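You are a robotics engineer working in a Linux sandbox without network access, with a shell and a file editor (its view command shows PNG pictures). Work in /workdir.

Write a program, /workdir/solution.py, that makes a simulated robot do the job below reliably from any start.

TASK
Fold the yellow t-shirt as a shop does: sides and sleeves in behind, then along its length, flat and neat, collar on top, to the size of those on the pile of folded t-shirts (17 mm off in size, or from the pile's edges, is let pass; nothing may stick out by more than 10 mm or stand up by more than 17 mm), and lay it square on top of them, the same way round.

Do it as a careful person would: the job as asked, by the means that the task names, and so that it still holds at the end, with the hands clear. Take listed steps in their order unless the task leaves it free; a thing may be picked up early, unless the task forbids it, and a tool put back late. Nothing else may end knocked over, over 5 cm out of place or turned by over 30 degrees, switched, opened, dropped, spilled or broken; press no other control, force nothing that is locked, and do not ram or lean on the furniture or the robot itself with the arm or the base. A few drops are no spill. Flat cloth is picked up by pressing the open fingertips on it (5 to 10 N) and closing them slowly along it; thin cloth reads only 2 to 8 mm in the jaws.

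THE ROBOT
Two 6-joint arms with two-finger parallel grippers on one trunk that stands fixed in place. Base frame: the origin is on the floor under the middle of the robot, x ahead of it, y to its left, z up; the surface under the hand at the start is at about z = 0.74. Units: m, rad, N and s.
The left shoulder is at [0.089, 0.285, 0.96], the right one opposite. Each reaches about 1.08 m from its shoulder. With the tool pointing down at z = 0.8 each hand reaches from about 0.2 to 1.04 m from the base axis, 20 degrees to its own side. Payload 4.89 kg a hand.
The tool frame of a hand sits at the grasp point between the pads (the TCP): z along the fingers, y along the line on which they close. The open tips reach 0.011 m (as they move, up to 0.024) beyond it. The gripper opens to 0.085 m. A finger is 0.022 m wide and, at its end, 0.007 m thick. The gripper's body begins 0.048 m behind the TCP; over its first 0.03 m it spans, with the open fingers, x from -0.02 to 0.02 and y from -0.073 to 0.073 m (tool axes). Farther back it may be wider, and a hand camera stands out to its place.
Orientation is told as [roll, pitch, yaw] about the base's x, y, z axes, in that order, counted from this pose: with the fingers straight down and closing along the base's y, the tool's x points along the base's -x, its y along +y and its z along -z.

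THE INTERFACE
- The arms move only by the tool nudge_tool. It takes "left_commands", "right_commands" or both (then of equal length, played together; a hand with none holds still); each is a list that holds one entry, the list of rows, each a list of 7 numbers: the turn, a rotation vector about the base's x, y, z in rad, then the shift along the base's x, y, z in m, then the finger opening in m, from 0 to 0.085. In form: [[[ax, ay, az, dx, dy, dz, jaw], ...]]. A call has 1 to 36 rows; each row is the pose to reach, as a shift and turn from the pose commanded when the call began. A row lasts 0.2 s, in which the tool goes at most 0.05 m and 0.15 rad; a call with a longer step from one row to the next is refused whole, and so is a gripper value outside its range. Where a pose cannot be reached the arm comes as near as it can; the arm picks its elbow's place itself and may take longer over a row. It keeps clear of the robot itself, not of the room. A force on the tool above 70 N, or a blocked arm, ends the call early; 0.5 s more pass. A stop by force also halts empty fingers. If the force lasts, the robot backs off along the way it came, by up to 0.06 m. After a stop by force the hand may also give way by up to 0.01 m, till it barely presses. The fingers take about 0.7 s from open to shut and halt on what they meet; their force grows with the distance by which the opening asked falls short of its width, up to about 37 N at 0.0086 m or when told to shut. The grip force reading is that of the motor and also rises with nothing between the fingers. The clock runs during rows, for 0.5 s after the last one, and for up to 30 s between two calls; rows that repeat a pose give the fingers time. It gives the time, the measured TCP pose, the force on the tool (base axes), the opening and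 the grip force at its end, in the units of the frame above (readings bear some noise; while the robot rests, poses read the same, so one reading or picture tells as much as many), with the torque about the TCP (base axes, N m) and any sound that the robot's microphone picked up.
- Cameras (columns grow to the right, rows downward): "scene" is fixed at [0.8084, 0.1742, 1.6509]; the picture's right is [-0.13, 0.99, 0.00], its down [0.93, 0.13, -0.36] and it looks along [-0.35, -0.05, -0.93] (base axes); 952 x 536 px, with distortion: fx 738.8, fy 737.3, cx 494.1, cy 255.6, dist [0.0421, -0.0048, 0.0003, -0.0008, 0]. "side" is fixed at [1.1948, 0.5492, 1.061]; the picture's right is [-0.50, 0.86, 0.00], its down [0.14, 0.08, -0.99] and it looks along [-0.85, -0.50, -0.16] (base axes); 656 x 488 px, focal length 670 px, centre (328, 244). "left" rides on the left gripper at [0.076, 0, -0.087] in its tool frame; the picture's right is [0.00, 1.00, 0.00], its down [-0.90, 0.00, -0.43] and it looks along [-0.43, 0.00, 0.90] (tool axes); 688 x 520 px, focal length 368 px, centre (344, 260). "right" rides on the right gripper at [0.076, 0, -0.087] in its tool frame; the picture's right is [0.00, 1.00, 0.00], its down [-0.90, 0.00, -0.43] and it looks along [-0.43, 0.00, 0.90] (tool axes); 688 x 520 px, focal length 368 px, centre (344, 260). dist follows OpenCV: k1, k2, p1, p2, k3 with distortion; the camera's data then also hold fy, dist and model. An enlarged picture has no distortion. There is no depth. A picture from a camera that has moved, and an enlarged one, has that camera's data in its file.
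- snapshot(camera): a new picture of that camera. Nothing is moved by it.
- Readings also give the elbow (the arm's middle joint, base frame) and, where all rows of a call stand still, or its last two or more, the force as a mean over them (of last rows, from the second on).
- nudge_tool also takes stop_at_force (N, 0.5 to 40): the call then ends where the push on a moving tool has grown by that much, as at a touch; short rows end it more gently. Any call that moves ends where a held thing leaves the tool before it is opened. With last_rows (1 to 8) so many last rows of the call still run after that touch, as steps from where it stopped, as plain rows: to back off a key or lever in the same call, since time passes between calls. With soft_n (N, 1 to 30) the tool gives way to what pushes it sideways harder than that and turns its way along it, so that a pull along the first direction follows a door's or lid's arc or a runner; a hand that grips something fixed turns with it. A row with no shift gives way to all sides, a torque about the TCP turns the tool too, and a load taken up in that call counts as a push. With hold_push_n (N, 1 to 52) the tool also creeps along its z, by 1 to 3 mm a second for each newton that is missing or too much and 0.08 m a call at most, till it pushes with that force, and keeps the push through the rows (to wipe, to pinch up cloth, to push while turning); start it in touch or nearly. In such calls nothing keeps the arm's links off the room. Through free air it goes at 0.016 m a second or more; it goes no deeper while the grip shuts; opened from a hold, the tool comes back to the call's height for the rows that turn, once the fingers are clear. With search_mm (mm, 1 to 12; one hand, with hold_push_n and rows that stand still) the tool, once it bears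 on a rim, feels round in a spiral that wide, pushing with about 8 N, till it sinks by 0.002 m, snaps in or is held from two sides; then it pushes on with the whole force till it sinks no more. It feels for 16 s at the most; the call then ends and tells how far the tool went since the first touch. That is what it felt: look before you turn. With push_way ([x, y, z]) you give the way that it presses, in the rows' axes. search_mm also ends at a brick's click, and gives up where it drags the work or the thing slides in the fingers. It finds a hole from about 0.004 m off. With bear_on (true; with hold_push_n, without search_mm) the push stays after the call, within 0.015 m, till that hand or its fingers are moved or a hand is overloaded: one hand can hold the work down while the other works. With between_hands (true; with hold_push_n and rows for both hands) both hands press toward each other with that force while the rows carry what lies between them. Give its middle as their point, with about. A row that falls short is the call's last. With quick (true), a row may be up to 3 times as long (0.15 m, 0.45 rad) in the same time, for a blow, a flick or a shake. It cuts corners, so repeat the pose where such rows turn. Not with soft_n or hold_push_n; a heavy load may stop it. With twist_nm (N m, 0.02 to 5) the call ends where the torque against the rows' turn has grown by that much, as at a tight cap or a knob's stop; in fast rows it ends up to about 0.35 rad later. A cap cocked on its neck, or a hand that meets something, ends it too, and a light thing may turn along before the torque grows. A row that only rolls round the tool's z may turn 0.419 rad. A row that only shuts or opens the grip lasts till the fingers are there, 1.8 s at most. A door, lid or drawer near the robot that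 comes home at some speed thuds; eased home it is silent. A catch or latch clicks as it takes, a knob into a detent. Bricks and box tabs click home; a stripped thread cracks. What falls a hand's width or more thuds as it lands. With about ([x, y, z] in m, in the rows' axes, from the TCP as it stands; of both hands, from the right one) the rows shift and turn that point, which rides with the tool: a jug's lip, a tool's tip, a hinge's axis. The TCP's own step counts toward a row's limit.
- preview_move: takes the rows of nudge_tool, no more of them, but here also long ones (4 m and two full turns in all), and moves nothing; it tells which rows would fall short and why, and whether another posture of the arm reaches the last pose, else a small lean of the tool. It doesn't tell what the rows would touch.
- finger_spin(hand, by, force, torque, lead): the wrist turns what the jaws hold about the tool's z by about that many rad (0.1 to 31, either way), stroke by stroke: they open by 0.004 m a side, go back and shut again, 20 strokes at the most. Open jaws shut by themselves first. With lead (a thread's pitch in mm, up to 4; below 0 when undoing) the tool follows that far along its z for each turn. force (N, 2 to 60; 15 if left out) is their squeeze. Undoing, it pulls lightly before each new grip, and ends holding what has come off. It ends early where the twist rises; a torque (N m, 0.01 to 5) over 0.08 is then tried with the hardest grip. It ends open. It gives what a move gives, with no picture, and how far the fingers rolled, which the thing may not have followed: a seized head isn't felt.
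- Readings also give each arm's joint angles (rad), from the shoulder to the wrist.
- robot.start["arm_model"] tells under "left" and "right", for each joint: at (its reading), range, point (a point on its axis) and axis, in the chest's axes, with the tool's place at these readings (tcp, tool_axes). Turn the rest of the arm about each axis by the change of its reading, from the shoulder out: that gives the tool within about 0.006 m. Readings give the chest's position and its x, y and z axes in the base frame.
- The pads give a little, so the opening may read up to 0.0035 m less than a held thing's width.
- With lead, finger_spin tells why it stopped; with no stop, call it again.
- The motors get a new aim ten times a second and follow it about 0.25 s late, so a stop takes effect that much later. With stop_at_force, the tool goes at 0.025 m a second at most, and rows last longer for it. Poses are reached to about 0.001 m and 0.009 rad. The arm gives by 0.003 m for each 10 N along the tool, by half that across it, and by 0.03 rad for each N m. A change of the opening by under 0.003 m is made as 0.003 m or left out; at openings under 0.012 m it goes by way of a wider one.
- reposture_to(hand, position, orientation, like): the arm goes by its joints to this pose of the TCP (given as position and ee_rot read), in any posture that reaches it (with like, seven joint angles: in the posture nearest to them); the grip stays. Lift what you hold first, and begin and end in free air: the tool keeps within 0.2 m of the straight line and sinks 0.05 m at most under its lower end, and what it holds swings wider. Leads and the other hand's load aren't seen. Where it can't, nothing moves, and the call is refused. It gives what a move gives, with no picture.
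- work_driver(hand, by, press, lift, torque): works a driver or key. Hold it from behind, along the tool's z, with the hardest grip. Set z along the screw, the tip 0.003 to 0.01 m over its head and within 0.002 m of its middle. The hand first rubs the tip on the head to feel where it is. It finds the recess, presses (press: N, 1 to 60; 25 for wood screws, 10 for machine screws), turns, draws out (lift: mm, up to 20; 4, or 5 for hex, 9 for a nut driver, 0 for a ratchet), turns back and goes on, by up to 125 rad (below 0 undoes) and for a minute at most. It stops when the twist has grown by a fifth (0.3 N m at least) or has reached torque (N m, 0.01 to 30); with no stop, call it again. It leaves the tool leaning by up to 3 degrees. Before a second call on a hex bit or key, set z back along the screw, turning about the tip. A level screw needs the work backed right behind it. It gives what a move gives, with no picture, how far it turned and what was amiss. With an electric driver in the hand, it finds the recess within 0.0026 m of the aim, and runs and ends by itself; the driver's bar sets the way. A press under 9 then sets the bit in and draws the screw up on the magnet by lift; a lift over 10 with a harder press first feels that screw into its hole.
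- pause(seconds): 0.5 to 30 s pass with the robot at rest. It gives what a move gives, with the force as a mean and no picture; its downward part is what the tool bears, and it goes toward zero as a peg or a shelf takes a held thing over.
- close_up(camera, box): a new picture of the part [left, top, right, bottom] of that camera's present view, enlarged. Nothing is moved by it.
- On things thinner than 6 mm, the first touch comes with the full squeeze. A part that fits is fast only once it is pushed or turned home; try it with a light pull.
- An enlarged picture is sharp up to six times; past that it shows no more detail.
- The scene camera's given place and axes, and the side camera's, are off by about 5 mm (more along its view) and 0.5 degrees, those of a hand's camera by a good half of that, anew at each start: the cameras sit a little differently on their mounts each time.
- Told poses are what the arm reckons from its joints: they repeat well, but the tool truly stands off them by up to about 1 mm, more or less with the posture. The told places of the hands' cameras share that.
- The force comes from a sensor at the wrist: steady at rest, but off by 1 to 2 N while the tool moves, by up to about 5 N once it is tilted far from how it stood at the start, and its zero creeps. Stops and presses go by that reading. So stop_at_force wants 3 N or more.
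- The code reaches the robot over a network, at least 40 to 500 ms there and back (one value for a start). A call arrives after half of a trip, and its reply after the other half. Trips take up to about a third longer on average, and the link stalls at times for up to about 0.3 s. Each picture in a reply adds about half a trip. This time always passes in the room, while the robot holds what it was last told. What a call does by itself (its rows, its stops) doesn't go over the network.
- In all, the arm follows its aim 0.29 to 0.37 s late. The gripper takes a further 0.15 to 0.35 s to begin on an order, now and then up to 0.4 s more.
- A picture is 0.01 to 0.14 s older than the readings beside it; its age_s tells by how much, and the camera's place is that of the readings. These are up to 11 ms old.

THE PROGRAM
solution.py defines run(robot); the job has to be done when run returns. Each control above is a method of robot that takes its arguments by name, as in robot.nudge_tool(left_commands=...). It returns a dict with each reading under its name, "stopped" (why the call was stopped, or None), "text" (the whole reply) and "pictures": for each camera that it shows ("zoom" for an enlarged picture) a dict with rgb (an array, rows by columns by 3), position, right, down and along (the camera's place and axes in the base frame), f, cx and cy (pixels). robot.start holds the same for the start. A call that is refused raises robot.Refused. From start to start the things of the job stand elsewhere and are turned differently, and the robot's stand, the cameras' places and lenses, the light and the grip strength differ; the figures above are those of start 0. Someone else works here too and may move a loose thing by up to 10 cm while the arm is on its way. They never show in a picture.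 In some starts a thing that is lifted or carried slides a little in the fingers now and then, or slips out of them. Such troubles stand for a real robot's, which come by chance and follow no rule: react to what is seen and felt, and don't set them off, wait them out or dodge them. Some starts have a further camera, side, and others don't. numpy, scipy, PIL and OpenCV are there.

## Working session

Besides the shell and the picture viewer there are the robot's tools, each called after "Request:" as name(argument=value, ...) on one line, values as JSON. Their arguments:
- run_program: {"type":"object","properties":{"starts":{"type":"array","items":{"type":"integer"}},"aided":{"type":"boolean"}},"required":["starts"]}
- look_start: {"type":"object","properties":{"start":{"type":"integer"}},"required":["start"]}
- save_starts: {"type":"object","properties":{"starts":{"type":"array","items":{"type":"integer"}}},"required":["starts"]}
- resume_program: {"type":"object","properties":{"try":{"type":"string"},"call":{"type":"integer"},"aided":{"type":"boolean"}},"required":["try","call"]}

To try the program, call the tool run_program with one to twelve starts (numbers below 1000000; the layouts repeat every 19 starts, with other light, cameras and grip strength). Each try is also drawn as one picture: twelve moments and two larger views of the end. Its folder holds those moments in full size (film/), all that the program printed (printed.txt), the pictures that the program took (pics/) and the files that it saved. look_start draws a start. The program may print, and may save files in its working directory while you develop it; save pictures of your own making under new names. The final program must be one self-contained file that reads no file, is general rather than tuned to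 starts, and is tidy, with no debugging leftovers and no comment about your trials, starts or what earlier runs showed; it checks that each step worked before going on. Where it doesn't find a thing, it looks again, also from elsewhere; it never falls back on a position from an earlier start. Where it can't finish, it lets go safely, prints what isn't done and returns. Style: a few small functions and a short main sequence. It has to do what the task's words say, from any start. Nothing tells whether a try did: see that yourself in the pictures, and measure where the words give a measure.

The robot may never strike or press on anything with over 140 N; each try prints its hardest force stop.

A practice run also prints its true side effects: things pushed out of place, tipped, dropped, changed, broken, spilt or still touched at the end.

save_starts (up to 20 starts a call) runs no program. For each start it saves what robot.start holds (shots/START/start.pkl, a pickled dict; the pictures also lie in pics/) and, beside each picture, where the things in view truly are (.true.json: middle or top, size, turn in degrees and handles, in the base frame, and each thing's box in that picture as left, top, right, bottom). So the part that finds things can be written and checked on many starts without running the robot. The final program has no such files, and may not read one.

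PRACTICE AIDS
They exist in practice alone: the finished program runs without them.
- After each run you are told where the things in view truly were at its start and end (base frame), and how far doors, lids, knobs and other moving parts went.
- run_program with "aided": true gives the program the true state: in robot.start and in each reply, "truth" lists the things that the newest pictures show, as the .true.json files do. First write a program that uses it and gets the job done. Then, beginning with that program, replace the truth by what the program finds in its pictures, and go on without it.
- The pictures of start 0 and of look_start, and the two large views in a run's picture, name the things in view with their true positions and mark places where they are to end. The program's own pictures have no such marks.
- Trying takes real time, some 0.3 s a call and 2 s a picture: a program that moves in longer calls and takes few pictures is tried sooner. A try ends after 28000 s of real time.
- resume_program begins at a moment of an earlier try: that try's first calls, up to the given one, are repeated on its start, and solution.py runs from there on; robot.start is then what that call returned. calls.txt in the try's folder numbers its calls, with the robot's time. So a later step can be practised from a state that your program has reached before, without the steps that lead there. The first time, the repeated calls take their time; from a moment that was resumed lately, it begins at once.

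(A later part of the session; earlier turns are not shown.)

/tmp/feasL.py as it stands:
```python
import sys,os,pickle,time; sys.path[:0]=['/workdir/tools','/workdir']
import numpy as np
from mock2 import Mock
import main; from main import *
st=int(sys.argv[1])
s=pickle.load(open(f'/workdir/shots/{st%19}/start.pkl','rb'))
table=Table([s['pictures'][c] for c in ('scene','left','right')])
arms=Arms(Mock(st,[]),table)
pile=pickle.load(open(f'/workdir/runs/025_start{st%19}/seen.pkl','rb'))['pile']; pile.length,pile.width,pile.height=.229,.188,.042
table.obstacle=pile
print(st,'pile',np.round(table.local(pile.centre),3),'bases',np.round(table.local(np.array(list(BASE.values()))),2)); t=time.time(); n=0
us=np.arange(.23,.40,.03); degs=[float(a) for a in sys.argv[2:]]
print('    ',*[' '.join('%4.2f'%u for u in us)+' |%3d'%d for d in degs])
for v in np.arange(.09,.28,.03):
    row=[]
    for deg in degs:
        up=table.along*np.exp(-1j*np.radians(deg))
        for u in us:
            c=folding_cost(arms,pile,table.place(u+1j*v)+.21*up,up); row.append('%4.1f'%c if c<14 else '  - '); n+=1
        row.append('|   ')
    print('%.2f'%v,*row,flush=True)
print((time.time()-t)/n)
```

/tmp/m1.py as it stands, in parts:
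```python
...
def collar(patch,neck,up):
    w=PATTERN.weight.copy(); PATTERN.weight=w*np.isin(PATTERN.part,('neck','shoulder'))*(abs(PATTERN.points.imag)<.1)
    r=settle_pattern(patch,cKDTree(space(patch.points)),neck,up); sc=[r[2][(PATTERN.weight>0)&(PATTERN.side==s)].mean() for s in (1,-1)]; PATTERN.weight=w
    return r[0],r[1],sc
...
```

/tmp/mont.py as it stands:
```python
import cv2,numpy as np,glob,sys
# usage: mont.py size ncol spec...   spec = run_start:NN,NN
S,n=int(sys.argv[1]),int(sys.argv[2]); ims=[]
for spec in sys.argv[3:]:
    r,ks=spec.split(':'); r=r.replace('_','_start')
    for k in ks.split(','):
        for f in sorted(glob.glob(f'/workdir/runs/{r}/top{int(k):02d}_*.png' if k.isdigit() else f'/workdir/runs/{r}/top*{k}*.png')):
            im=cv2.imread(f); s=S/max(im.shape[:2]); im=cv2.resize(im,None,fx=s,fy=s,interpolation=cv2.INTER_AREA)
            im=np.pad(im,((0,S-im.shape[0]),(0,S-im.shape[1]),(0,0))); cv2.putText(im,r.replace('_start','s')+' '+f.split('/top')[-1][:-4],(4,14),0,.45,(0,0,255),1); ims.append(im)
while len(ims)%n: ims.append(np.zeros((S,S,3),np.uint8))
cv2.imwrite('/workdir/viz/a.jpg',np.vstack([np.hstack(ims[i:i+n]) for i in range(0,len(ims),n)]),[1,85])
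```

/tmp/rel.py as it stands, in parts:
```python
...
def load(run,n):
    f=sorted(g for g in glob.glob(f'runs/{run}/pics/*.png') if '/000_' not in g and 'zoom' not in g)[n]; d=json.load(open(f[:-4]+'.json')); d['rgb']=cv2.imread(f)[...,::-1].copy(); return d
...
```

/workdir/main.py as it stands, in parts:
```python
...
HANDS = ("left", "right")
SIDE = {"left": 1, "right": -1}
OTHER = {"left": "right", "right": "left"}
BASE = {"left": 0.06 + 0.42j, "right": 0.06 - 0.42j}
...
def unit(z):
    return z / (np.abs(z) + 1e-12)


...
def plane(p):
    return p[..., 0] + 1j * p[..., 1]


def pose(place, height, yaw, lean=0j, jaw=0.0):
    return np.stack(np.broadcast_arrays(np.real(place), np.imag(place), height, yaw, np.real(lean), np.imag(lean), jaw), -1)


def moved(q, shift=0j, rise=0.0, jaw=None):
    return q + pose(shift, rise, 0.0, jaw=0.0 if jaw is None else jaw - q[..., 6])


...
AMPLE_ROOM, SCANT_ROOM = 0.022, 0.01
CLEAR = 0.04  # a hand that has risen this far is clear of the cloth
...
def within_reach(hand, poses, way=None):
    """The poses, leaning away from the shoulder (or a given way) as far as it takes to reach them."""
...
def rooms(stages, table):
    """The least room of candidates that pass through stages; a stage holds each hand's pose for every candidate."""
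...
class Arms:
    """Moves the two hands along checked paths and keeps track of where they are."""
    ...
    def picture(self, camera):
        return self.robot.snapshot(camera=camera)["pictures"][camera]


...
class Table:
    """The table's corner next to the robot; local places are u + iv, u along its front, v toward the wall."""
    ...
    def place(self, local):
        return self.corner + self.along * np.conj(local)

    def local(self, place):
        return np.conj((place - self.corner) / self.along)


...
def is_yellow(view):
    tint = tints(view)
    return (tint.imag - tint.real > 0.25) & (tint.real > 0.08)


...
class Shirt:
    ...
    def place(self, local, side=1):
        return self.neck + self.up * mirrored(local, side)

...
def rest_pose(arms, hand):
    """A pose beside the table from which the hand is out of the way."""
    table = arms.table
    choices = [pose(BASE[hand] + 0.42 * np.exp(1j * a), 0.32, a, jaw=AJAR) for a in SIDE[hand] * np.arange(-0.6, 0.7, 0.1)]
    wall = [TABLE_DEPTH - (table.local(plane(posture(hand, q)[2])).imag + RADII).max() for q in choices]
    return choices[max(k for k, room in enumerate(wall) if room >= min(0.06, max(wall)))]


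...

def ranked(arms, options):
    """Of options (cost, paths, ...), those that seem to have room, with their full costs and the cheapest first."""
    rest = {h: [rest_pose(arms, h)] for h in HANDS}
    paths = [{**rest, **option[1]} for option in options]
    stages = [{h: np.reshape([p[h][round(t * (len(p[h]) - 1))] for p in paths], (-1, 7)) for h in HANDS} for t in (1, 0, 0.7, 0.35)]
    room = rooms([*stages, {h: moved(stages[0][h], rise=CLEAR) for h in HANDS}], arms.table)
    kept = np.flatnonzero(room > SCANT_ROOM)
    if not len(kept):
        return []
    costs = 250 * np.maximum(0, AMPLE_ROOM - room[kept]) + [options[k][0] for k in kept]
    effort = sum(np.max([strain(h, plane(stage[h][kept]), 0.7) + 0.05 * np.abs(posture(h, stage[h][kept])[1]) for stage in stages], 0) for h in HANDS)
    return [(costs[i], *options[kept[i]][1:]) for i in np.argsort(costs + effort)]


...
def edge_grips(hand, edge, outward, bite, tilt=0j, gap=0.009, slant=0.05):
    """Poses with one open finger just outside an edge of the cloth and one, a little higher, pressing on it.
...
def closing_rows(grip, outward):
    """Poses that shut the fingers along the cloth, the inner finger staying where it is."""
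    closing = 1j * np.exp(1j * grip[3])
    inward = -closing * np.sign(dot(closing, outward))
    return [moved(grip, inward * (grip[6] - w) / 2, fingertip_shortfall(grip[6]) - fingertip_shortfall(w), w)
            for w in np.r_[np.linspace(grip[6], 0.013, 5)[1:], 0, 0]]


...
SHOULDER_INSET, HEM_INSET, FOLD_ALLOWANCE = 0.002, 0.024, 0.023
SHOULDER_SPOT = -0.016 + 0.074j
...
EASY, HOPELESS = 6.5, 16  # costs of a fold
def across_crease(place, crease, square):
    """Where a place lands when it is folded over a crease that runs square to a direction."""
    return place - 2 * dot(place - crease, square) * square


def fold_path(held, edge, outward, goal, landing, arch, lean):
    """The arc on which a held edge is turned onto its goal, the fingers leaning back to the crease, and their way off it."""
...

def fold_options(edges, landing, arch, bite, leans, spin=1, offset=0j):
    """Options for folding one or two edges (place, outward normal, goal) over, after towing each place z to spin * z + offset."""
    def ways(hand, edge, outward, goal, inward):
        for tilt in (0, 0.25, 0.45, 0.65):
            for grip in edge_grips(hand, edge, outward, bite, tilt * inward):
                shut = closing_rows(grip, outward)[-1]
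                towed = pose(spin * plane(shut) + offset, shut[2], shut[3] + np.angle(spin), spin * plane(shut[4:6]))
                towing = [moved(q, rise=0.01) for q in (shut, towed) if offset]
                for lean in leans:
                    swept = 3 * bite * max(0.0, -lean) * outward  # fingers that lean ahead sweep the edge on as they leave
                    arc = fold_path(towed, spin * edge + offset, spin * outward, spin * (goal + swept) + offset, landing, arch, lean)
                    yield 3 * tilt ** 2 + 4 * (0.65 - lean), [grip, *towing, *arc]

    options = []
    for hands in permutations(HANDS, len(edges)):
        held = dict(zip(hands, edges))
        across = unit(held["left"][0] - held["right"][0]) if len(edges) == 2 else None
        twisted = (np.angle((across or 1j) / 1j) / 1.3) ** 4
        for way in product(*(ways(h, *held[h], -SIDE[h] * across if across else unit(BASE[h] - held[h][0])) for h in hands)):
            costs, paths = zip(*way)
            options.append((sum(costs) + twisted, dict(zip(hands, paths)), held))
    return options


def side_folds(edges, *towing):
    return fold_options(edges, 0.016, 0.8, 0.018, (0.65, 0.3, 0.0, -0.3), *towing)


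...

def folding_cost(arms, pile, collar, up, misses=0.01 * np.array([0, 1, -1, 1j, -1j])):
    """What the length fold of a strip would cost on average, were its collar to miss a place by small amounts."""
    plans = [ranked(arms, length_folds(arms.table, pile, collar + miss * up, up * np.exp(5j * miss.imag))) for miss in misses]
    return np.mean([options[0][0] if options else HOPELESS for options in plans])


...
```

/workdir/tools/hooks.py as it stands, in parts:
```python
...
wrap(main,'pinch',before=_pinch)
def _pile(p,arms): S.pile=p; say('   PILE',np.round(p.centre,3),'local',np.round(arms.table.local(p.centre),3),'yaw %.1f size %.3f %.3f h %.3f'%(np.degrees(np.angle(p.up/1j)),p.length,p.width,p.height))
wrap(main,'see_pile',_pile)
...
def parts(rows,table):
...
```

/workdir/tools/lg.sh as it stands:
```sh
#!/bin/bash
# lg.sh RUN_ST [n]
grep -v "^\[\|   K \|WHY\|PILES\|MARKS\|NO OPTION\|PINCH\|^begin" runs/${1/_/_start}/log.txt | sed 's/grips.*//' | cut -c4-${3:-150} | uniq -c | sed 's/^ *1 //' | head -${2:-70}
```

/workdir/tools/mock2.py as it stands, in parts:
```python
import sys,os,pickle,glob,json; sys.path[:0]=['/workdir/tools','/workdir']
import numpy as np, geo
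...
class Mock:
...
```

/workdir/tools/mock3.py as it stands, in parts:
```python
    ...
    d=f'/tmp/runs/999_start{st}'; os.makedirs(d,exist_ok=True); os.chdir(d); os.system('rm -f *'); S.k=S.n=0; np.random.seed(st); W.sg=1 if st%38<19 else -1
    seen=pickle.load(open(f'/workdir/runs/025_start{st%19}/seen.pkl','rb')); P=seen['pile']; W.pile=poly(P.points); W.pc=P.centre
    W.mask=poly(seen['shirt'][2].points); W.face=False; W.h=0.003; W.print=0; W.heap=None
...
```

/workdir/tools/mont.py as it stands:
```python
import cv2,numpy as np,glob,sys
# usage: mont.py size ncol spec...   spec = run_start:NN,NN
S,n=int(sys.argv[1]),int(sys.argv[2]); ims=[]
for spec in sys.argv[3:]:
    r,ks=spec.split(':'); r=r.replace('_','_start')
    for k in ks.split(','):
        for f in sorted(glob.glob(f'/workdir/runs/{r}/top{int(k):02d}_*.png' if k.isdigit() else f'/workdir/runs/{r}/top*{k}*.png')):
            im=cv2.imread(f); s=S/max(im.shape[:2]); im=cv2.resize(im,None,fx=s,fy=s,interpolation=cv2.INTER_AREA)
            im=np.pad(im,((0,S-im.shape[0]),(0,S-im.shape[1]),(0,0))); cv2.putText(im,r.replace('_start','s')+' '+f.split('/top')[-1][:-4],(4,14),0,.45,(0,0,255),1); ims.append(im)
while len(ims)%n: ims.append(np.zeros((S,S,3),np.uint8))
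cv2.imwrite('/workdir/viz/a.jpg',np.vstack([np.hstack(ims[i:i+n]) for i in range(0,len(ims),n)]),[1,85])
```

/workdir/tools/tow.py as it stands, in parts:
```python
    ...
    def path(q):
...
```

```bash
cd /workdir; for r in 050_start81 051_start100 051_start104 051_start113 051_start103 049_start85; do echo == $r; awk '/BOX strip|leans/{f=1} f&&/^\[|PINCH|SHORT|FOLD/{print} /BOX lined|BOX bundle/{if(f) exit}' runs/$r/log.txt | grep -E "fold|pinch|PINCH|FOLD|SHORT" | grep -v preview | cut -c1-230 | head -12; done
```

```text
== 050_start81
   PINCH {'left': ((0.507+0.14j), 'lean 0.65'), 'right': ((0.496+0.278j), 'lean 0.05')}
[14 t=217.1 w=977] travel<pinch<fold | l [0.7319, -0.3308, 0.8722] F[-1.0, 1.7, -0.5] j0.0449 | r [0.7226, -0.4839, 0.8714] F[-0.6, -0.4, 0.3] j0.0451 
[15 t=219.1 w=989] pinch<fold<test | l [0.7324, -0.3312, 0.7657] F[-1.2, 2.0, 5.5] j0.0449 | r [0.7233, -0.4842, 0.7643] F[-1.0, 0.6, 6.7] j0.0455 
[16 t=222.4 w=1048] pinch<fold<test | l [0.7096, -0.3351, 0.7686] F[-0.3, 0.1, 6.4] j0.004 | r [0.7014, -0.4824, 0.7681] F[0.4, 0.9, 8.3] j0.0053 
[17 t=226.2 w=1127] fold<test | l [0.2853, -0.2949, 0.7885] F[-0.7, 1.5, -0.4] j0.004 | r [0.2855, -0.4436, 0.787] F[0.0, 1.2, 0.2] j0.0048 
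[18 t=228.1 w=1160] let_go<fold<test | l [0.2856, -0.2951, 0.7899] F[-1.0, 1.5, -0.4] j0.02 | r [0.286, -0.444, 0.7909] F[-0.3, 0.7, 0.2] j0.02 
[19 t=229.6 w=1176] let_go<fold<test | l [0.2684, -0.2937, 0.838] F[-0.6, 1.5, -0.9] j0.02 | r [0.2683, -0.4419, 0.8387] F[-0.1, 0.9, -0.2] j0.02 
== 051_start100
   FOLD cost 6.0 {'l': 0.38, 'r': -0.4}
   PINCH {'left': ((0.511+0.137j), 'lean 0.57'), 'right': ((0.489+0.27j), 'lean 0.05')}
[89 t=223.6 w=1797] travel<pinch<fold | l [0.7377, -0.326, 0.8731] F[0.5, 1.9, -2.6] j0.0456 | r [0.7256, -0.4734, 0.868] F[-0.3, -0.3, 0.4] j0.0444 
[90 t=225.6 w=1808] pinch<fold<fold_or_move | l [0.7378, -0.3259, 0.7664] F[0.2, 3.0, 2.1] j0.0456 | r [0.726, -0.4735, 0.7629] F[-1.6, -0.1, 10.4] j0.0449 
[91 t=227.8 w=1845] pinch<fold<fold_or_move | l [0.7179, -0.3329, 0.7691] F[1.8, 2.9, 3.6] j0.0036 | r [0.7052, -0.4696, 0.7664] F[2.5, -0.9, 10.7] j0.0032 
[92 t=231.4 w=1913] fold<fold_or_move<fold_length | l [0.2996, -0.2546, 0.7893] F[1.1, 2.1, -2.0] j0.0032 | r [0.3347, -0.3996, 0.7839] F[0.0, 0.4, 1.4] j0.0032 
[93 t=233.2 w=1937] let_go<fold<fold_or_move | l [0.2998, -0.2548, 0.7904] F[0.7, 2.3, -2.1] j0.0204 | r [0.3348, -0.3994, 0.7871] F[-0.8, -0.3, 0.5] j0.0204 
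[94 t=235.1 w=1961] let_go<fold<fold_or_move | l [0.2653, -0.248, 0.8796] F[0.9, 2.3, -2.2] j0.0204 | r [0.3002, -0.3936, 0.8771] F[-0.2, 0.0, 0.3] j0.0204 
== 051_start104
   FOLD cost 6.7 {'l': 0.1, 'r': -0.4}
   PINCH {'left': ((0.491+0.032j), 'lean 0.45'), 'right': ((0.474+0.179j), 'lean 0.05')}
[120 t=225.3 w=1822] travel<pinch<fold | l [0.7219, -0.2715, 0.8738] F[-0.2, 1.0, -0.6] j0.0452 | r [0.705, -0.429, 0.872] F[0.1, -0.5, 0.4] j0.0452 
[121 t=227.0 w=1836] pinch<fold<fold_or_move | l [0.7221, -0.2713, 0.7652] F[0.0, 0.6, 1.4] j0.0452 | r [0.7055, -0.4292, 0.7648] F[-1.0, -0.1, 7.2] j0.0455 
[122 t=229.4 w=1888] pinch<fold<fold_or_move | l [0.6995, -0.2715, 0.7669] F[0.1, 0.4, 0.0] j0.0032 | r [0.6839, -0.4294, 0.7678] F[1.4, 0.6, 9.3] j0.004 
[123 t=232.9 w=1958] fold<fold_or_move<fold_length | l [0.2703, -0.2687, 0.7922] F[0.4, -0.9, -0.6] j0.0032 | r [0.3345, -0.4269, 0.788] F[-0.2, 0.9, 1.3] j0.004 
[124 t=234.4 w=1975] let_go<fold<fold_or_move | l [0.2704, -0.2686, 0.7928] F[-0.3, 0.2, 0.0] j0.02 | r [0.3354, -0.4269, 0.7912] F[-0.4, -0.2, 0.2] j0.02 
[125 t=235.5 w=1989] let_go<fold<fold_or_move | l [0.2528, -0.2688, 0.8404] F[-0.5, 0.8, -0.5] j0.02 | r [0.3172, -0.4262, 0.8394] F[0.4, -0.3, 0.3] j0.02 
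== 051_start113
   FOLD cost 7.6 {'l': 0.24, 'r': -0.4}
   PINCH {'left': ((0.455+0.08j), 'lean 0.58'), 'right': ((0.451+0.217j), 'lean 0.05')}
[92 t=212.5 w=1695] travel<pinch<fold | l [0.7386, -0.3168, 0.8725] F[1.6, 0.0, 0.3] j0.0456 | r [0.7382, -0.4674, 0.8717] F[-0.5, -0.2, 0.1] j0.044 
[93 t=214.4 w=1707] pinch<fold<fold_or_move | l [0.7392, -0.3167, 0.7655] F[2.6, -0.1, 4.3] j0.0456 | r [0.7387, -0.4673, 0.7644] F[-0.3, -0.3, 5.0] j0.044 
[94 t=216.5 w=1742] pinch<fold<fold_or_move | l [0.7174, -0.3215, 0.7684] F[3.3, 0.6, 4.4] j0.0036 | r [0.7167, -0.4662, 0.7679] F[1.3, 0.0, 6.4] j0.0044 
[95 t=219.9 w=1812] fold<fold_or_move<fold_length | l [0.2942, -0.3006, 0.7897] F[2.7, -0.6, 0.9] j0.0036 | r [0.337, -0.4477, 0.7874] F[0.3, 0.2, 1.1] j0.0041 
[96 t=221.7 w=1844] let_go<fold<fold_or_move | l [0.2943, -0.3009, 0.791] F[2.4, -0.2, 0.5] j0.0196 | r [0.3372, -0.4475, 0.791] F[0.2, -0.1, 1.0] j0.0201 
[97 t=223.0 w=1866] let_go<fold<fold_or_move | l [0.2769, -0.3002, 0.8381] F[2.1, -0.2, 0.2] j0.0196 | r [0.32, -0.4476, 0.8395] F[0.1, -0.8, 0.7] j0.0201 
== 051_start103
   FOLD cost 5.0 {'l': 0.25, 'r': -0.15}
   PINCH {'left': ((0.496+0.057j), 'lean 0.60'), 'right': ((0.504+0.195j), 'lean 0.05')}
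[88 t=215.6 w=1790] travel<pinch<fold | l [0.7623, -0.2986, 0.8715] F[-1.2, 2.0, 0.7] j0.0452 | r [0.7753, -0.4504, 0.8713] F[-0.1, -0.3, -0.5] j0.0439 
[89 t=217.5 w=1801] pinch<fold<fold_or_move | l [0.7628, -0.2995, 0.7658] F[-1.6, 2.2, 6.8] j0.0455 | r [0.7754, -0.4505, 0.7626] F[0.6, 0.3, 2.4] j0.0445 
[90 t=219.6 w=1834] pinch<fold<fold_or_move | l [0.7413, -0.3053, 0.7685] F[0.1, 1.5, 7.8] j0.004 | r [0.753, -0.4506, 0.7658] F[1.2, 0.7, 3.7] j0.0043 
[91 t=223.1 w=1897] fold<fold_or_move<fold_length | l [0.3243, -0.3073, 0.7891] F[-0.5, 0.7, 1.3] j0.004 | r [0.3367, -0.4525, 0.7889] F[-0.1, 0.1, 1.3] j0.0023 
[92 t=224.8 w=1928] let_go<fold<fold_or_move | l [0.3247, -0.3074, 0.7891] F[-0.1, 1.3, 1.2] j0.02 | r [0.3371, -0.4526, 0.79] F[0.2, 0.4, 0.5] j0.0203 
[93 t=226.3 w=1948] let_go<fold<fold_or_move | l [0.2893, -0.3067, 0.8372] F[-0.4, 1.4, 0.5] j0.02 | r [0.302, -0.453, 0.8373] F[-0.2, 0.7, -0.7] j0.0203 
== 049_start85
   FOLD cost 5.4 {'l': 0.15, 'r': 0.0}
   PINCH {'left': ((0.5+0.08j), 'lean 0.62'), 'right': ((0.508+0.219j), 'lean 0.45')}
[120 t=228.4 w=785] travel<pinch<fold | l [0.7474, -0.3161, 0.8728] F[-1.5, -0.6, 0.8] j0.0448 | r [0.7588, -0.4795, 0.8721] F[0.6, -0.8, -0.2] j0.0456 
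[121 t=230.1 w=792] pinch<fold<fold_or_move | l [0.7478, -0.3164, 0.7666] F[-0.9, -1.4, 6.6] j0.0452 | r [0.7594, -0.4792, 0.7649] F[0.4, 0.3, 4.7] j0.046 
[122 t=232.1 w=805] pinch<fold<fold_or_move | l [0.7266, -0.3214, 0.7696] F[0.2, -0.3, 6.1] j0.0044 | r [0.7375, -0.4792, 0.7685] F[2.5, -0.3, 6.7] j0.0048 
[123 t=235.4 w=854] fold<fold_or_move<fold_length | l [0.3306, -0.3109, 0.7907] F[-1.0, -1.1, 0.8] j0.0044 | r [0.3194, -0.4676, 0.7906] F[1.3, -0.7, 0.5] j0.0024 
[124 t=237.0 w=870] let_go<fold<fold_or_move | l [0.3307, -0.3107, 0.7906] F[-1.2, -1.4, 0.6] j0.02 | r [0.3195, -0.4675, 0.7907] F[0.6, -0.5, 0.1] j0.0204 
[125 t=238.5 w=879] let_go<fold<fold_or_move | l [0.3103, -0.3099, 0.8808] F[-1.1, -0.5, -0.4] j0.0204 | r [0.2978, -0.4667, 0.8802] F[0.6, -0.1, -0.4] j0.0204 
```

```bash
cd /workdir; cat > /tmp/diag.py <<'E'
import sys,os,pickle,time; sys.path[:0]=['/workdir/tools','/workdir']
os.chdir('/tmp')
import numpy as np
from mock2 import Mock
import main; from main import *
from hooks import parts
st=int(sys.argv[1]); c=complex(sys.argv[2]); deg=float(sys.argv[3])
s=pickle.load(open(f'/workdir/shots/{st%19}/start.pkl','rb'))
table=Table([s['pictures'][c] for c in ('scene','left','right')])
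arms=Arms(Mock(st,[]),table)
pile=pickle.load(open(f'/workdir/runs/025_start{st%19}/seen.pkl','rb'))['pile']; pile.length,pile.width,pile.height=.229,.188,.042
table.obstacle=pile
up=table.along*np.exp(-1j*np.radians(deg)); collar=table.place(c)+.215*up
rest={h:rest_pose(arms,h) for h in HANDS}
for h,z in (('left',SHOULDER_SPOT),('right',np.conj(SHOULDER_SPOT))):
    edge=collar+up*z; goal=collar+up*across_crease(z,-pile.length-FOLD_ALLOWANCE,1)
    for tilt in (-.45,0,.45,.65,.85):
        for g in edge_grips(h,edge,up,.036,tilt*-SIDE[h]*1j*up):
            for lean in (.3,.05):
                shut=closing_rows(g,up)[-1]; arc=fold_path(shut,edge,up,goal,.025,.5,lean)
                p=within_reach(h,np.array([g,*arc,moved(arc[-1],rise=CLEAR)]))
                print(h,tilt,'yaw %.1f'%g[3],'lean',lean,parts({h:p,OTHER[h]:np.tile(rest[OTHER[h]],(len(p),1))},table))
E
python3 /tmp/diag.py 5 .315+.166j 10 | cut -c1-170
```

```text
left -0.45 yaw -1.5 lean 0.3 l.table 0.022@0.0
left -0.45 yaw -1.5 lean 0.05 l.table 0.022@0.0
left -0.45 yaw 1.6 lean 0.3 
left -0.45 yaw 1.6 lean 0.05 
left 0 yaw -1.5 lean 0.3 l.table 0.022@0.0
left 0 yaw -1.5 lean 0.05 l.table 0.022@0.0
left 0 yaw 1.6 lean 0.3 
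left 0 yaw 1.6 lean 0.05 
left 0.45 yaw -1.5 lean 0.3 l.table 0.022@0.0
left 0.45 yaw -1.5 lean 0.05 l.table 0.022@0.0
left 0.45 yaw 1.6 lean 0.3 
left 0.45 yaw 1.6 lean 0.05 
left 0.65 yaw -1.5 lean 0.3 l.table 0.022@0.0
left 0.65 yaw -1.5 lean 0.05 l.table 0.022@0.0
left 0.65 yaw 1.6 lean 0.3 
left 0.65 yaw 1.6 lean 0.05 
right -0.45 yaw 1.4 lean 0.3 r.near -0.051@0.8 r.shoulder -0.055@0.8 r.pile 0.014@0.0
right -0.45 yaw 1.4 lean 0.05 r.near 0.012@0.8 r.shoulder 0.010@0.8 r.pile 0.014@0.0
right -0.45 yaw -1.7 lean 0.3 r.near -0.051@0.8 r.shoulder -0.055@0.8 r.pile 0.014@0.0
right -0.45 yaw -1.7 lean 0.05 r.near 0.012@0.8 r.shoulder 0.010@0.8 r.pile 0.014@0.0
right 0 yaw -1.7 lean 0.3 r.near -0.097@0.7 r.shoulder -0.086@0.7 r.axis -0.029@0.8
right 0 yaw -1.7 lean 0.05 r.near -0.033@0.8 r.shoulder -0.030@0.8
right 0 yaw 1.4 lean 0.3 r.near -0.097@0.7 r.shoulder -0.086@0.7 r.axis -0.029@0.8
right 0 yaw 1.4 lean 0.05 r.near -0.033@0.8 r.shoulder -0.030@0.8
right 0.45 yaw -1.7 lean 0.3 r.near -0.063@0.7 r.shoulder -0.062@0.9 r.axis -0.023@0.8
right 0.45 yaw -1.7 lean 0.05 r.near -0.018@0.8 r.shoulder -0.008@0.8
right 0.45 yaw 1.4 lean 0.3 r.near -0.063@0.7 r.roll -0.007@0.8 r.shoulder -0.062@0.9 r.axis -0.023@0.8
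right 0.45 yaw 1.4 lean 0.05 r.near -0.018@0.8 r.shoulder -0.008@0.8
right 0.65 yaw -1.7 lean 0.3 r.near -0.049@0.8 r.shoulder -0.054@0.9 r.axis 0.005@0.8
right 0.65 yaw -1.7 lean 0.05 r.near -0.001@0.8 r.shoulder -0.013@0.9
right 0.65 yaw 1.4 lean 0.3 r.near -0.049@0.8 r.roll -0.032@0.8 r.shoulder -0.063@0.9 r.axis 0.005@0.8
right 0.65 yaw 1.4 lean 0.05 r.near -0.001@0.8 r.shoulder -0.007@0.9
```

```bash
cd /workdir; python3 - <<'E'
s=open('main.py').read()
old=s[s.index("def fold_options("):s.index("def folding_cost(")]
new='''def fold_options(arms, edges, landing, arch, bite, tilts, leans, spin=1, offset=0j):
    """Options for folding one or two edges (place, outward normal, goal) over, after towing each place z to spin * z + offset."""
    def ways(hand, edge, outward, goal, inward):
        found = []
        for tilt in tilts:
            for grip in edge_grips(hand, edge, outward, bite, tilt * inward):
                shut = closing_rows(grip, outward)[-1]
                towed = pose(spin * plane(shut) + offset, shut[2], shut[3] + np.angle(spin), spin * plane(shut[4:6]))
                towing = [moved(q, rise=0.01) for q in (shut, towed) if offset]
                for lean in leans:
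                    arc = fold_path(towed, spin * edge + offset, spin * outward, spin * goal + offset, landing, arch, lean)
                    found.append((3 * tilt ** 2 + 4 * (0.65 - lean) + 20 * max(0, -lean), [grip, *towing, *arc]))
        return [way for way, room in zip(found, rooms(stages_of(arms, [{hand: way[1]} for way in found]), arms.table)) if room > SCANT_ROOM]

    options = []
    for hands in permutations(HANDS, len(edges)):
        held = dict(zip(hands, edges))
        across = unit(held["left"][0] - held["right"][0]) if len(edges) == 2 else None
        twisted = (np.angle((across or 1j) / 1j) / 1.3) ** 4
        for way in product(*(ways(h, *held[h], -SIDE[h] * across if across else unit(BASE[h] - held[h][0])) for h in hands if twisted < HOPELESS)):
            costs, paths = zip(*way)
            options.append((sum(costs) + twisted, dict(zip(hands, paths)), held))
    return options


def side_folds(arms, edges, *towing):
    return fold_options(arms, edges, 0.016, 0.8, 0.018, (0, 0.25, 0.45, 0.65), (0.65, 0.3, 0.0, -0.3), *towing)


def length_folds(arms, pile, collar, up, shoulders=(SHOULDER_SPOT, np.conj(SHOULDER_SPOT))):
    """Options for folding a strip by its shoulders, to the pile's length; they count from its collar."""
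    edges = [(collar + up * z, up, collar + up * across_crease(z, -pile.length - FOLD_ALLOWANCE, 1)) for z in shoulders]
    grips, _, goals = arms.table.local(np.array(edges)).T
    overhang = -min(0, goals.real.min(), goals.imag.min())
    if overhang > 0.065 or grips.imag.min() < 0.005:
        return []
    options = fold_options(arms, edges, 0.025, 0.5, 0.036, TILTS, LEANS)
    return [(cost + 50 * overhang, *rest) for cost, *rest in options]


TILTS, LEANS = (0, 0.25, 0.45, 0.65, -0.25, -0.45, -0.65), (0.65, 0.4, 0.2, 0.0, -0.15, -0.35)


'''
new=new.replace("for h in hands if twisted < HOPELESS)):","for h in hands)):").replace("        for way in product(*(ways(h","        if twisted > HOPELESS:\n            continue\n        for way in product(*(ways(h")
s=s.replace(old,new)
s=s.replace("length_folds(arms.table, pile","length_folds(arms, pile").replace("side_folds(edges","side_folds(arms, edges")
old=s[s.index("def ranked("):s.index("    kept = np.flatnonzero(room > SCANT_ROOM)\n    if not len(kept)")]
new='''def stages_of(arms, candidates):
    """Poses of both hands that sample each candidate's paths and the way off their ends; a hand without a path rests."""
    rest = {h: [rest_pose(arms, h)] for h in HANDS}
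    paths = [{**rest, **candidate} for candidate in candidates]
    stages = [{h: np.reshape([p[h][round(t * (len(p[h]) - 1))] for p in paths], (-1, 7)) for h in HANDS} for t in (1, 0, 0.7, 0.35)]
    return [*stages, {h: moved(stages[0][h], rise=CLEAR) for h in HANDS}]


def ranked(arms, options):
    """Of options (cost, paths, ...), those that seem to have room, with their full costs and the cheapest first."""
    stages = stages_of(arms, [option[1] for option in options])
    room = rooms(stages, arms.table)
'''
s=s.replace(old,new)
open('main.py','w').write(s)
E
sed -i "s/if c<14 else/if c<16 else/" /tmp/feasL.py; sed -i 's/^us=np.arange(.23,.40,.03)/us=np.arange(.25,.38,.02)/' /tmp/feasL.py
(python3 /tmp/feasL.py 5 -10 0 10 > /tmp/f5.txt &  python3 /tmp/feasL.py 18 -10 0 10 > /tmp/f18.txt; wait); cat /tmp/f5.txt /tmp/f18.txt
```

```text
5 pile (0.69+0.185j) bases [-0.17-0.63j -0.17+0.21j]
     0.25 0.27 0.29 0.31 0.33 0.35 0.37 |-10 0.25 0.27 0.29 0.31 0.33 0.35 0.37 |  0 0.25 0.27 0.29 0.31 0.33 0.35 0.37 | 10
0.09   -    -    -    -    -    -    -  |      -  11.9  8.9  6.6  5.6  5.9 14.3 |    11.1  8.0  6.8  6.3  5.4  8.0   -  |   
0.12   -    -  12.6  8.3  7.3  7.3 14.5 |      -  13.9  9.9  7.9  6.9 12.5   -  |    12.8  8.5  5.9  5.3  5.5 11.9 15.2 |   
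0.15   -    -    -  14.9 11.6 14.6   -  |      -    -  10.2  8.2 11.0   -    -  |    15.4 10.9  8.0  5.7  6.1  7.9 12.3 |   
0.18   -    -    -    -    -    -    -  |      -    -  11.4  7.6  5.9  5.6  9.7 |      -  13.5  9.4  7.9 10.3 13.9   -  |   
0.21   -    -    -    -    -  12.8   -  |      -    -  14.4 13.5 11.0  9.1 12.5 |      -    -    -    -    -    -    -  |   
0.24   -    -    -    -  14.7 11.4 12.1 |      -    -    -    -  15.8   -    -  |      -    -    -    -    -    -    -  |   
0.27   -    -    -    -  15.3 15.2   -  |      -    -    -    -    -    -    -  |      -    -    -    -    -    -    -  |   
0.7750039327712286
18 pile (0.634+0.282j) bases [-0.23-0.67j -0.23+0.17j]
     0.25 0.27 0.29 0.31 0.33 0.35 0.37 |-10 0.25 0.27 0.29 0.31 0.33 0.35 0.37 |  0 0.25 0.27 0.29 0.31 0.33 0.35 0.37 | 10
0.09   -    -    -    -    -    -    -  |     8.7  5.7  4.5  5.2  7.2 11.6 13.9 |     7.1  5.8  5.7 10.5 14.9   -    -  |   
0.12 15.2 11.0  7.5  6.7  6.2 10.2 11.7 |     8.4  5.8  7.1   -    -    -    -  |     8.3  6.2  9.5   -    -    -    -  |   
0.15   -  13.1 11.1   -    -    -    -  |    10.0  6.4  7.7   -    -    -    -  |    11.0 12.5   -    -    -    -    -  |   
0.18   -  14.2 10.9   -    -    -    -  |      -  15.3 15.5   -    -    -    -  |      -    -    -    -    -    -    -  |   
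0.21   -  14.7 14.2   -    -    -    -  |      -    -    -    -    -    -    -  |      -    -    -    -    -    -    -  |   
0.24   -    -    -    -    -    -    -  |      -    -    -    -    -    -    -  |      -    -    -    -    -    -    -  |   
0.27   -    -    -    -    -    -    -  |      -    -    -    -    -    -    -  |      -    -    -    -    -    -    -  |   
0.7812302907307943
```

```bash
cd /workdir; ls runs/051_start104 runs/051_start106 | grep top | tr '\n' ' '; python3 tools/mont.py 430 4 051_104:4,5,6,7 051_106:shirt; tools/lg.sh 051_106 40 150
```

```text
top01_shirt.png top02_shirt.png top03_shirt.png top04_shirt.png top05_shirt.png top06_shirt.png top07_shirt.png top08_strip.png top09_lined.png top10_relief.png top11_bundle.png top12_shirt.png top13_shirt.png top01_shirt.png top02_shirt.png top03_shirt.png top04_shirt.png top05_shirt.png top06_shirt.png top07_shirt.png top08_strip.png top09_lined.png top10_relief.png top11_bundle.png top12_shirt.png top13_shirt.png TABLE (0.339-0.082j) 45.0 support 10.6
PILE (0.924+0.249j) local (0.647+0.179j) yaw -149.1 size 0.229 0.187 h 0.034
SHIRT area 0.035 up False score 95 uneven 13.77 collar 0.53 at (0.323+0.25j) dir 64
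PLAN cost 0.20 end (0.4+0.27j) forward 20 
SHIRT area 0.119 up False score 134 uneven 2.18 collar 0.49 at (0.264+0.211j) dir -6
PLAN cost 0.24 end (0.4+0.27j) forward 20 
SHIRT area 0.100 up False score 128 uneven 8.49 collar 0.00 at (0.327+0.219j) dir -48
PLAN cost 0.14 end (0.4+0.27j) forward 20 
SHIRT area 0.091 up False score 219 uneven 7.21 collar 0.85 at (0.344+0.238j) dir -122
PLAN cost 7.19 end (0.38+0.31j) forward 25 
SHIRT area 0.143 up False score 235 uneven 0.96 collar 0.95 at (0.258+0.262j) dir 20
FOLD cost 0.4 {'l': 0.02, 'r': 0.59}
SHIRT area 0.107 up False score 164 uneven 3.29 collar 0.90 at (0.257+0.265j) dir 20
FOLD cost 4.3 {'r': 0.56, 'l': 0.7}
PREVIEW can_follow<free_way<travel left hand would fall short: row 6 (row 6: the arm would meet the other arm; short by 0.004 m and 0.0 rad; anothe
SHIRT area 0.073 up False score 109 uneven 6.74 collar 0.80 at (0.247+0.262j) dir 23
BOX strip 0.445 x 0.170 out 11 extent [-0.226 -0.09   0.094] top 0.777 local (0.249+0.264j)
FOLD cost 2.3 {'l': 0.6, 'r': 0.65}
BOX lined 0.217 x 0.171 out 6 extent [-0.109 -0.09   0.09 ] top 0.780 local (0.099+0.214j)
RELIEF peak 45 at (15+11j) med 36 true 40
BOX bundle 0.217 x 0.170 out 4 extent [-0.11  -0.088  0.089] top 0.780 local (0.099+0.214j)
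PRINT Setback: the fold is not of the pile's size
PILE (0.925+0.249j) local (0.648+0.18j) yaw -148.9 size 0.230 0.189 h 0.032
SHIRT area 0.037 up True score 91 uneven 13.77 collar 0.65 at (0.106+0.217j) dir -158
PLAN cost 0.24 end (0.26+0.39j) forward 70 
PRINT Setback: a pinch came up empty
SHIRT area 0.038 up True score 90 uneven 13.77 collar 0.67 at (0.105+0.219j) dir -162
PLAN cost 0.52 end (0.4+0.27j) forward 15 
PRINT Setback: a pinch came up empty
E CAP
```

View /workdir/viz/a.jpg

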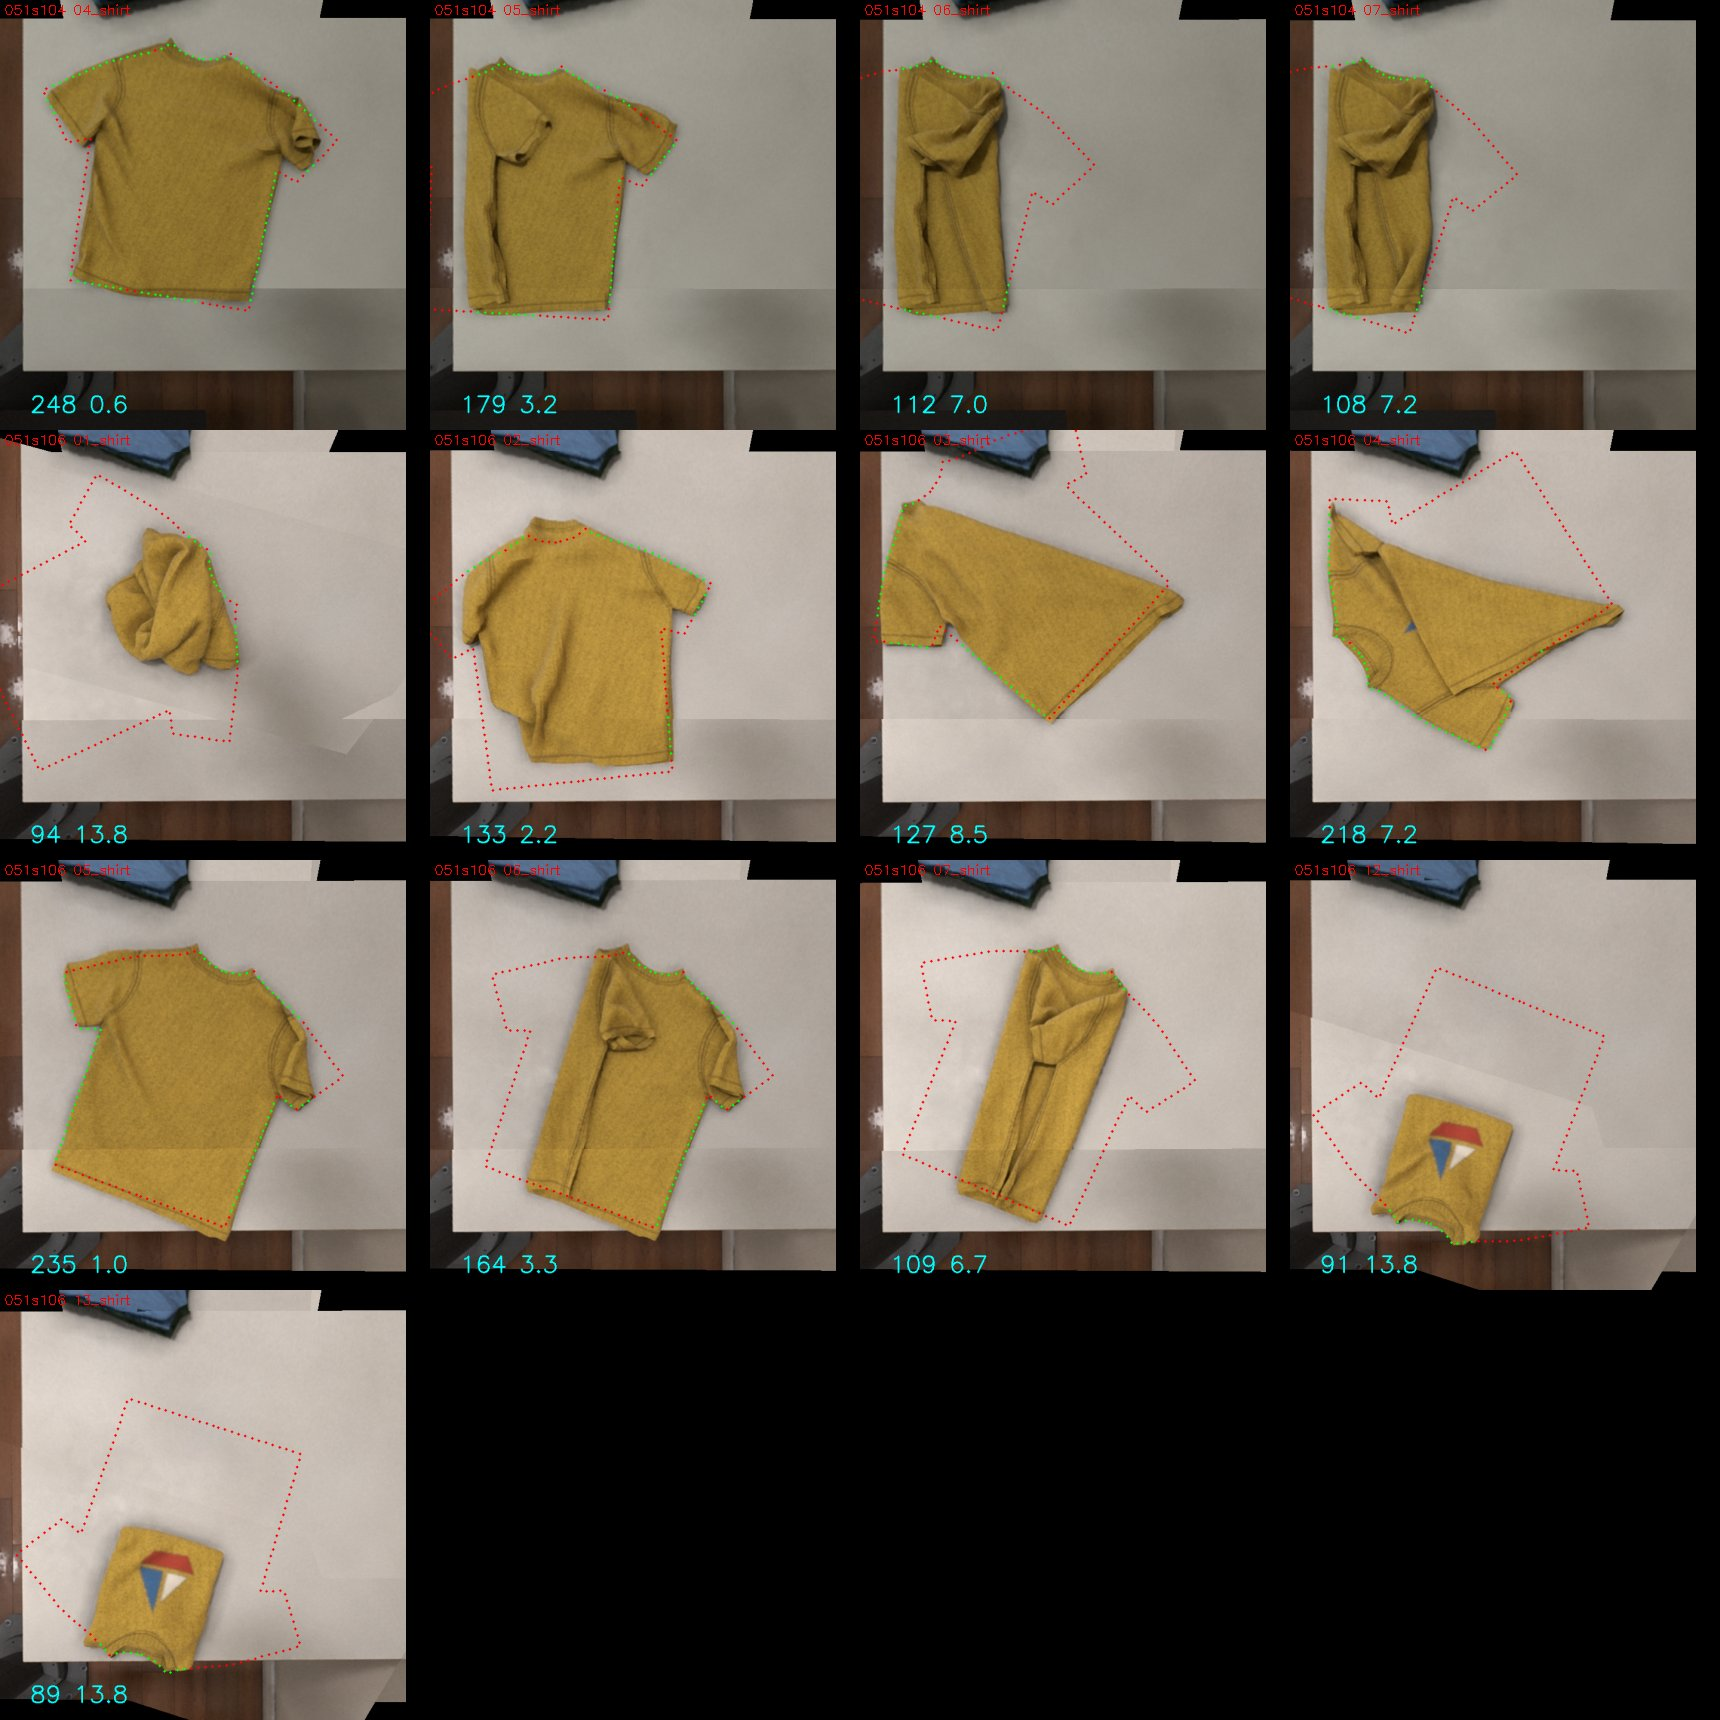

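```bash
cd /workdir; cat > /tmp/prof.py <<'E'
import sys,glob,re; sys.path[:0]=['/workdir']
import cv2,numpy as np
from main import is_yellow
for d in sorted(sum([glob.glob(f'/workdir/runs/{r}_*') for r in sys.argv[1:]],[])):
    fs=sorted(glob.glob(d+'/raw*_strip.jpg'))
    if not fs: continue
    m=is_yellow(cv2.imread(fs[0])[...,::-1].copy()); m=cv2.morphologyEx(m.astype(np.uint8),cv2.MORPH_OPEN,np.ones((3,3)))
    rows=np.flatnonzero(m.any(1)); top=rows[0]; out=[]
    for dn in (45,100,160,220,280,340,400):
        c=np.flatnonzero(m[top+int(dn/.96)]); out.append('%3d'%((c[-1]-c[0])*.96))
    L=open(d+'/log.txt').read(); pre=L[:L.find('BOX strip')]
    folds=''.join('2' if x.count(':')==2 else '1' for x in re.findall(r'FOLD cost \S+ (\{.*\})',pre)) or ''.join('2' if x.count('lean')==2 else '1' for x in re.findall(r'PINCH (.*)',pre[pre.rfind('PLAN'):])[1:])
    b=re.findall(r'BOX bundle (\S+ x \S+ out \d+) extent \[\S+\s+(\S+)\s+(\S+)\s*\]',L); o=re.findall(r'BOX onpile (\S+ x \S+ out \d+) extent \[\S+\s+(\S+)\s+(\S+)\s*\]',L)
    f=lambda b:b[0]+' ext %.0f'%(1000*(float(b[2].strip(']'))-float(b[1])))
    print(d[-12:].replace('start',''),folds.ljust(5),'T' if 'TOWFOLD' in pre else ' ',*out,'|',f(b[0]) if b else '','|',f(o[-1]) if o else '')
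E
python3 /tmp/prof.py 045 048 049 051
```

```text
/048_62 211   T 191 176 178 179 179 170 168 | 0.213 x 0.192 out 4 ext 195 | 
/048_63 22    T 181 191 187 192 189 184 178 | 0.220 x 0.192 out 2 ext 196 | 
/048_64 212   T 190 186 191 198 189 167 152 | 0.225 x 0.191 out 10 ext 202 | 
/048_75 211   T 199 202 203 212 204 193 167 | 0.218 x 0.203 out 9 ext 214 | 
/049_81 211   T 199 195 193 194 186 178 168 |  | 
/049_82 212   T 185 191 190 192 191 185 176 | 0.219 x 0.192 out 5 ext 200 | 0.221 x 0.197 out 6 ext 204
/049_83 211     185 181 184 182 172 164 150 | 0.217 x 0.189 out 3 ext 195 | 0.219 x 0.191 out 6 ext 200
/049_85 211   T 193 183 183 189 186 175 166 | 0.220 x 0.197 out 9 ext 206 | 0.214 x 0.193 out 5 ext 201
/049_94 2111  T 182 183 182 186 181 165 156 | 0.214 x 0.190 out 7 ext 196 | 0.217 x 0.190 out 4 ext 197
051_100 2111  T 198 189 187 194 182 167 166 | 0.201 x 0.210 out 12 ext 223 | 
051_103 211   T 203 201 197 196 185 173 153 | 0.222 x 0.202 out 10 ext 210 | 
051_104 211   T 168 168 167 173 177 165 155 | 0.231 x 0.176 out 15 ext 180 | 
051_106 22      177 178 174 170 167 160 154 | 0.217 x 0.170 out 4 ext 177 | 
051_108 22    T 192 186 189 191 187 178 164 | 0.220 x 0.195 out 5 ext 200 | 0.218 x 0.194 out 9 ext 203
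051_109 22      181 183 181 181 178 174 168 | 0.222 x 0.178 out 4 ext 183 | 0.222 x 0.179 out 4 ext 183
051_110 22      191 191 187 187 180 170 161 | 0.228 x 0.188 out 4 ext 191 | 0.229 x 0.187 out 5 ext 193
051_111 22      190 185 185 184 179 168 157 | 0.231 x 0.187 out 7 ext 196 | 0.234 x 0.189 out 15 ext 206
051_112 22      174 177 172 169 171 171 169 | 0.233 x 0.179 out 5 ext 184 | 0.234 x 0.182 out 5 ext 188
051_113 2111  T 196 198 197 196 192 176 169 | 0.224 x 0.197 out 7 ext 205 | 
/051_95 22      188 185 187 186 179 171 168 | 0.232 x 0.186 out 6 ext 192 | 0.235 x 0.190 out 7 ext 200
/051_97 22      187 176 184 185 178 168 158 | 0.207 x 0.181 out 4 ext 187 | 0.213 x 0.180 out 8 ext 194
```

```bash
cd /workdir; python3 tools/mont.py 350 5 051_111:bundle,lined,onpile,vend 051_97:bundle,onpile,vend; grep -E "pinch|PINCH" runs/051_start106/log.txt | tail -8 | cut -c1-220; python3 - <<'E'
import json,glob
f=glob.glob('/workdir/shots/5/**/*scene*.true.json',recursive=True)[0]
for t in json.load(open(f)) if isinstance(json.load(open(f)),list) else json.load(open(f)).get('things',[]):
    if 'yellow' in t['name'] or 'blue' in t['name']: print(t)
E
```

```text
[126 t=254.6 w=2115] pinch<lay_out<spread | l [0.6117, -0.0446, 0.7686] F[-1.1, -0.4, 13.0] j0.036 | r [0.4956, -0.2642, 0.767] F[0.6, -1.7, 11.6] j0.0364 
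[127 t=256.6 w=2166] pinch<lay_out<spread | l [0.6093, -0.061, 0.771] F[1.2, 3.5, 14.4] j0.0024 | r [0.5109, -0.2581, 0.7668] F[-1.5, -2.1, 7.0] j0.0 
   PRINT Setback: a pinch came up empty
   PINCH {'left': ((0.015+0.147j), 'lean 0.07'), 'right': ((0.174+0.324j), 'lean 0.05')}
[137 t=279.2 w=2286] travel<pinch<lay_out | l [0.4523, -0.1749, 0.873] F[0.7, 0.2, 0.1] j0.0349 | r [0.6931, -0.1882, 0.8732] F[0.6, 0.1, -0.2] j0.0344 
[138 t=281.0 w=2305] pinch<lay_out<spread | l [0.4532, -0.1755, 0.7672] F[-1.0, 1.0, 8.7] j0.0356 | r [0.694, -0.1884, 0.7689] F[-0.6, -1.3, 13.2] j0.0356 
[139 t=283.0 w=2347] pinch<lay_out<spread | l [0.4665, -0.1654, 0.7678] F[-1.7, -1.4, 7.7] j0.0036 | r [0.6788, -0.1821, 0.7705] F[2.2, -1.0, 13.8] j0.0 
   PRINT Setback: a pinch came up empty
{'name': 'yellow t-shirt', 'centre': [0.642, -0.463, 0.766], 'corners': [[0.689, -0.355, 0.745], [0.571, -0.392, 0.771], [0.541, -0.552, 0.747], [0.748, -0.508, 0.748]], 'top_z': 0.813, 'own_corners': [[0.634, -0.479, 0.741], [0.695, -0.452, 0.741], [0.733, -0.434, 0.745], [0.562, -0.521, 0.741]], 'lies_open': 0.24, 'neck': [0.757, -0.474, 0.741], 'box': [551, 171, 736, 315]}
```

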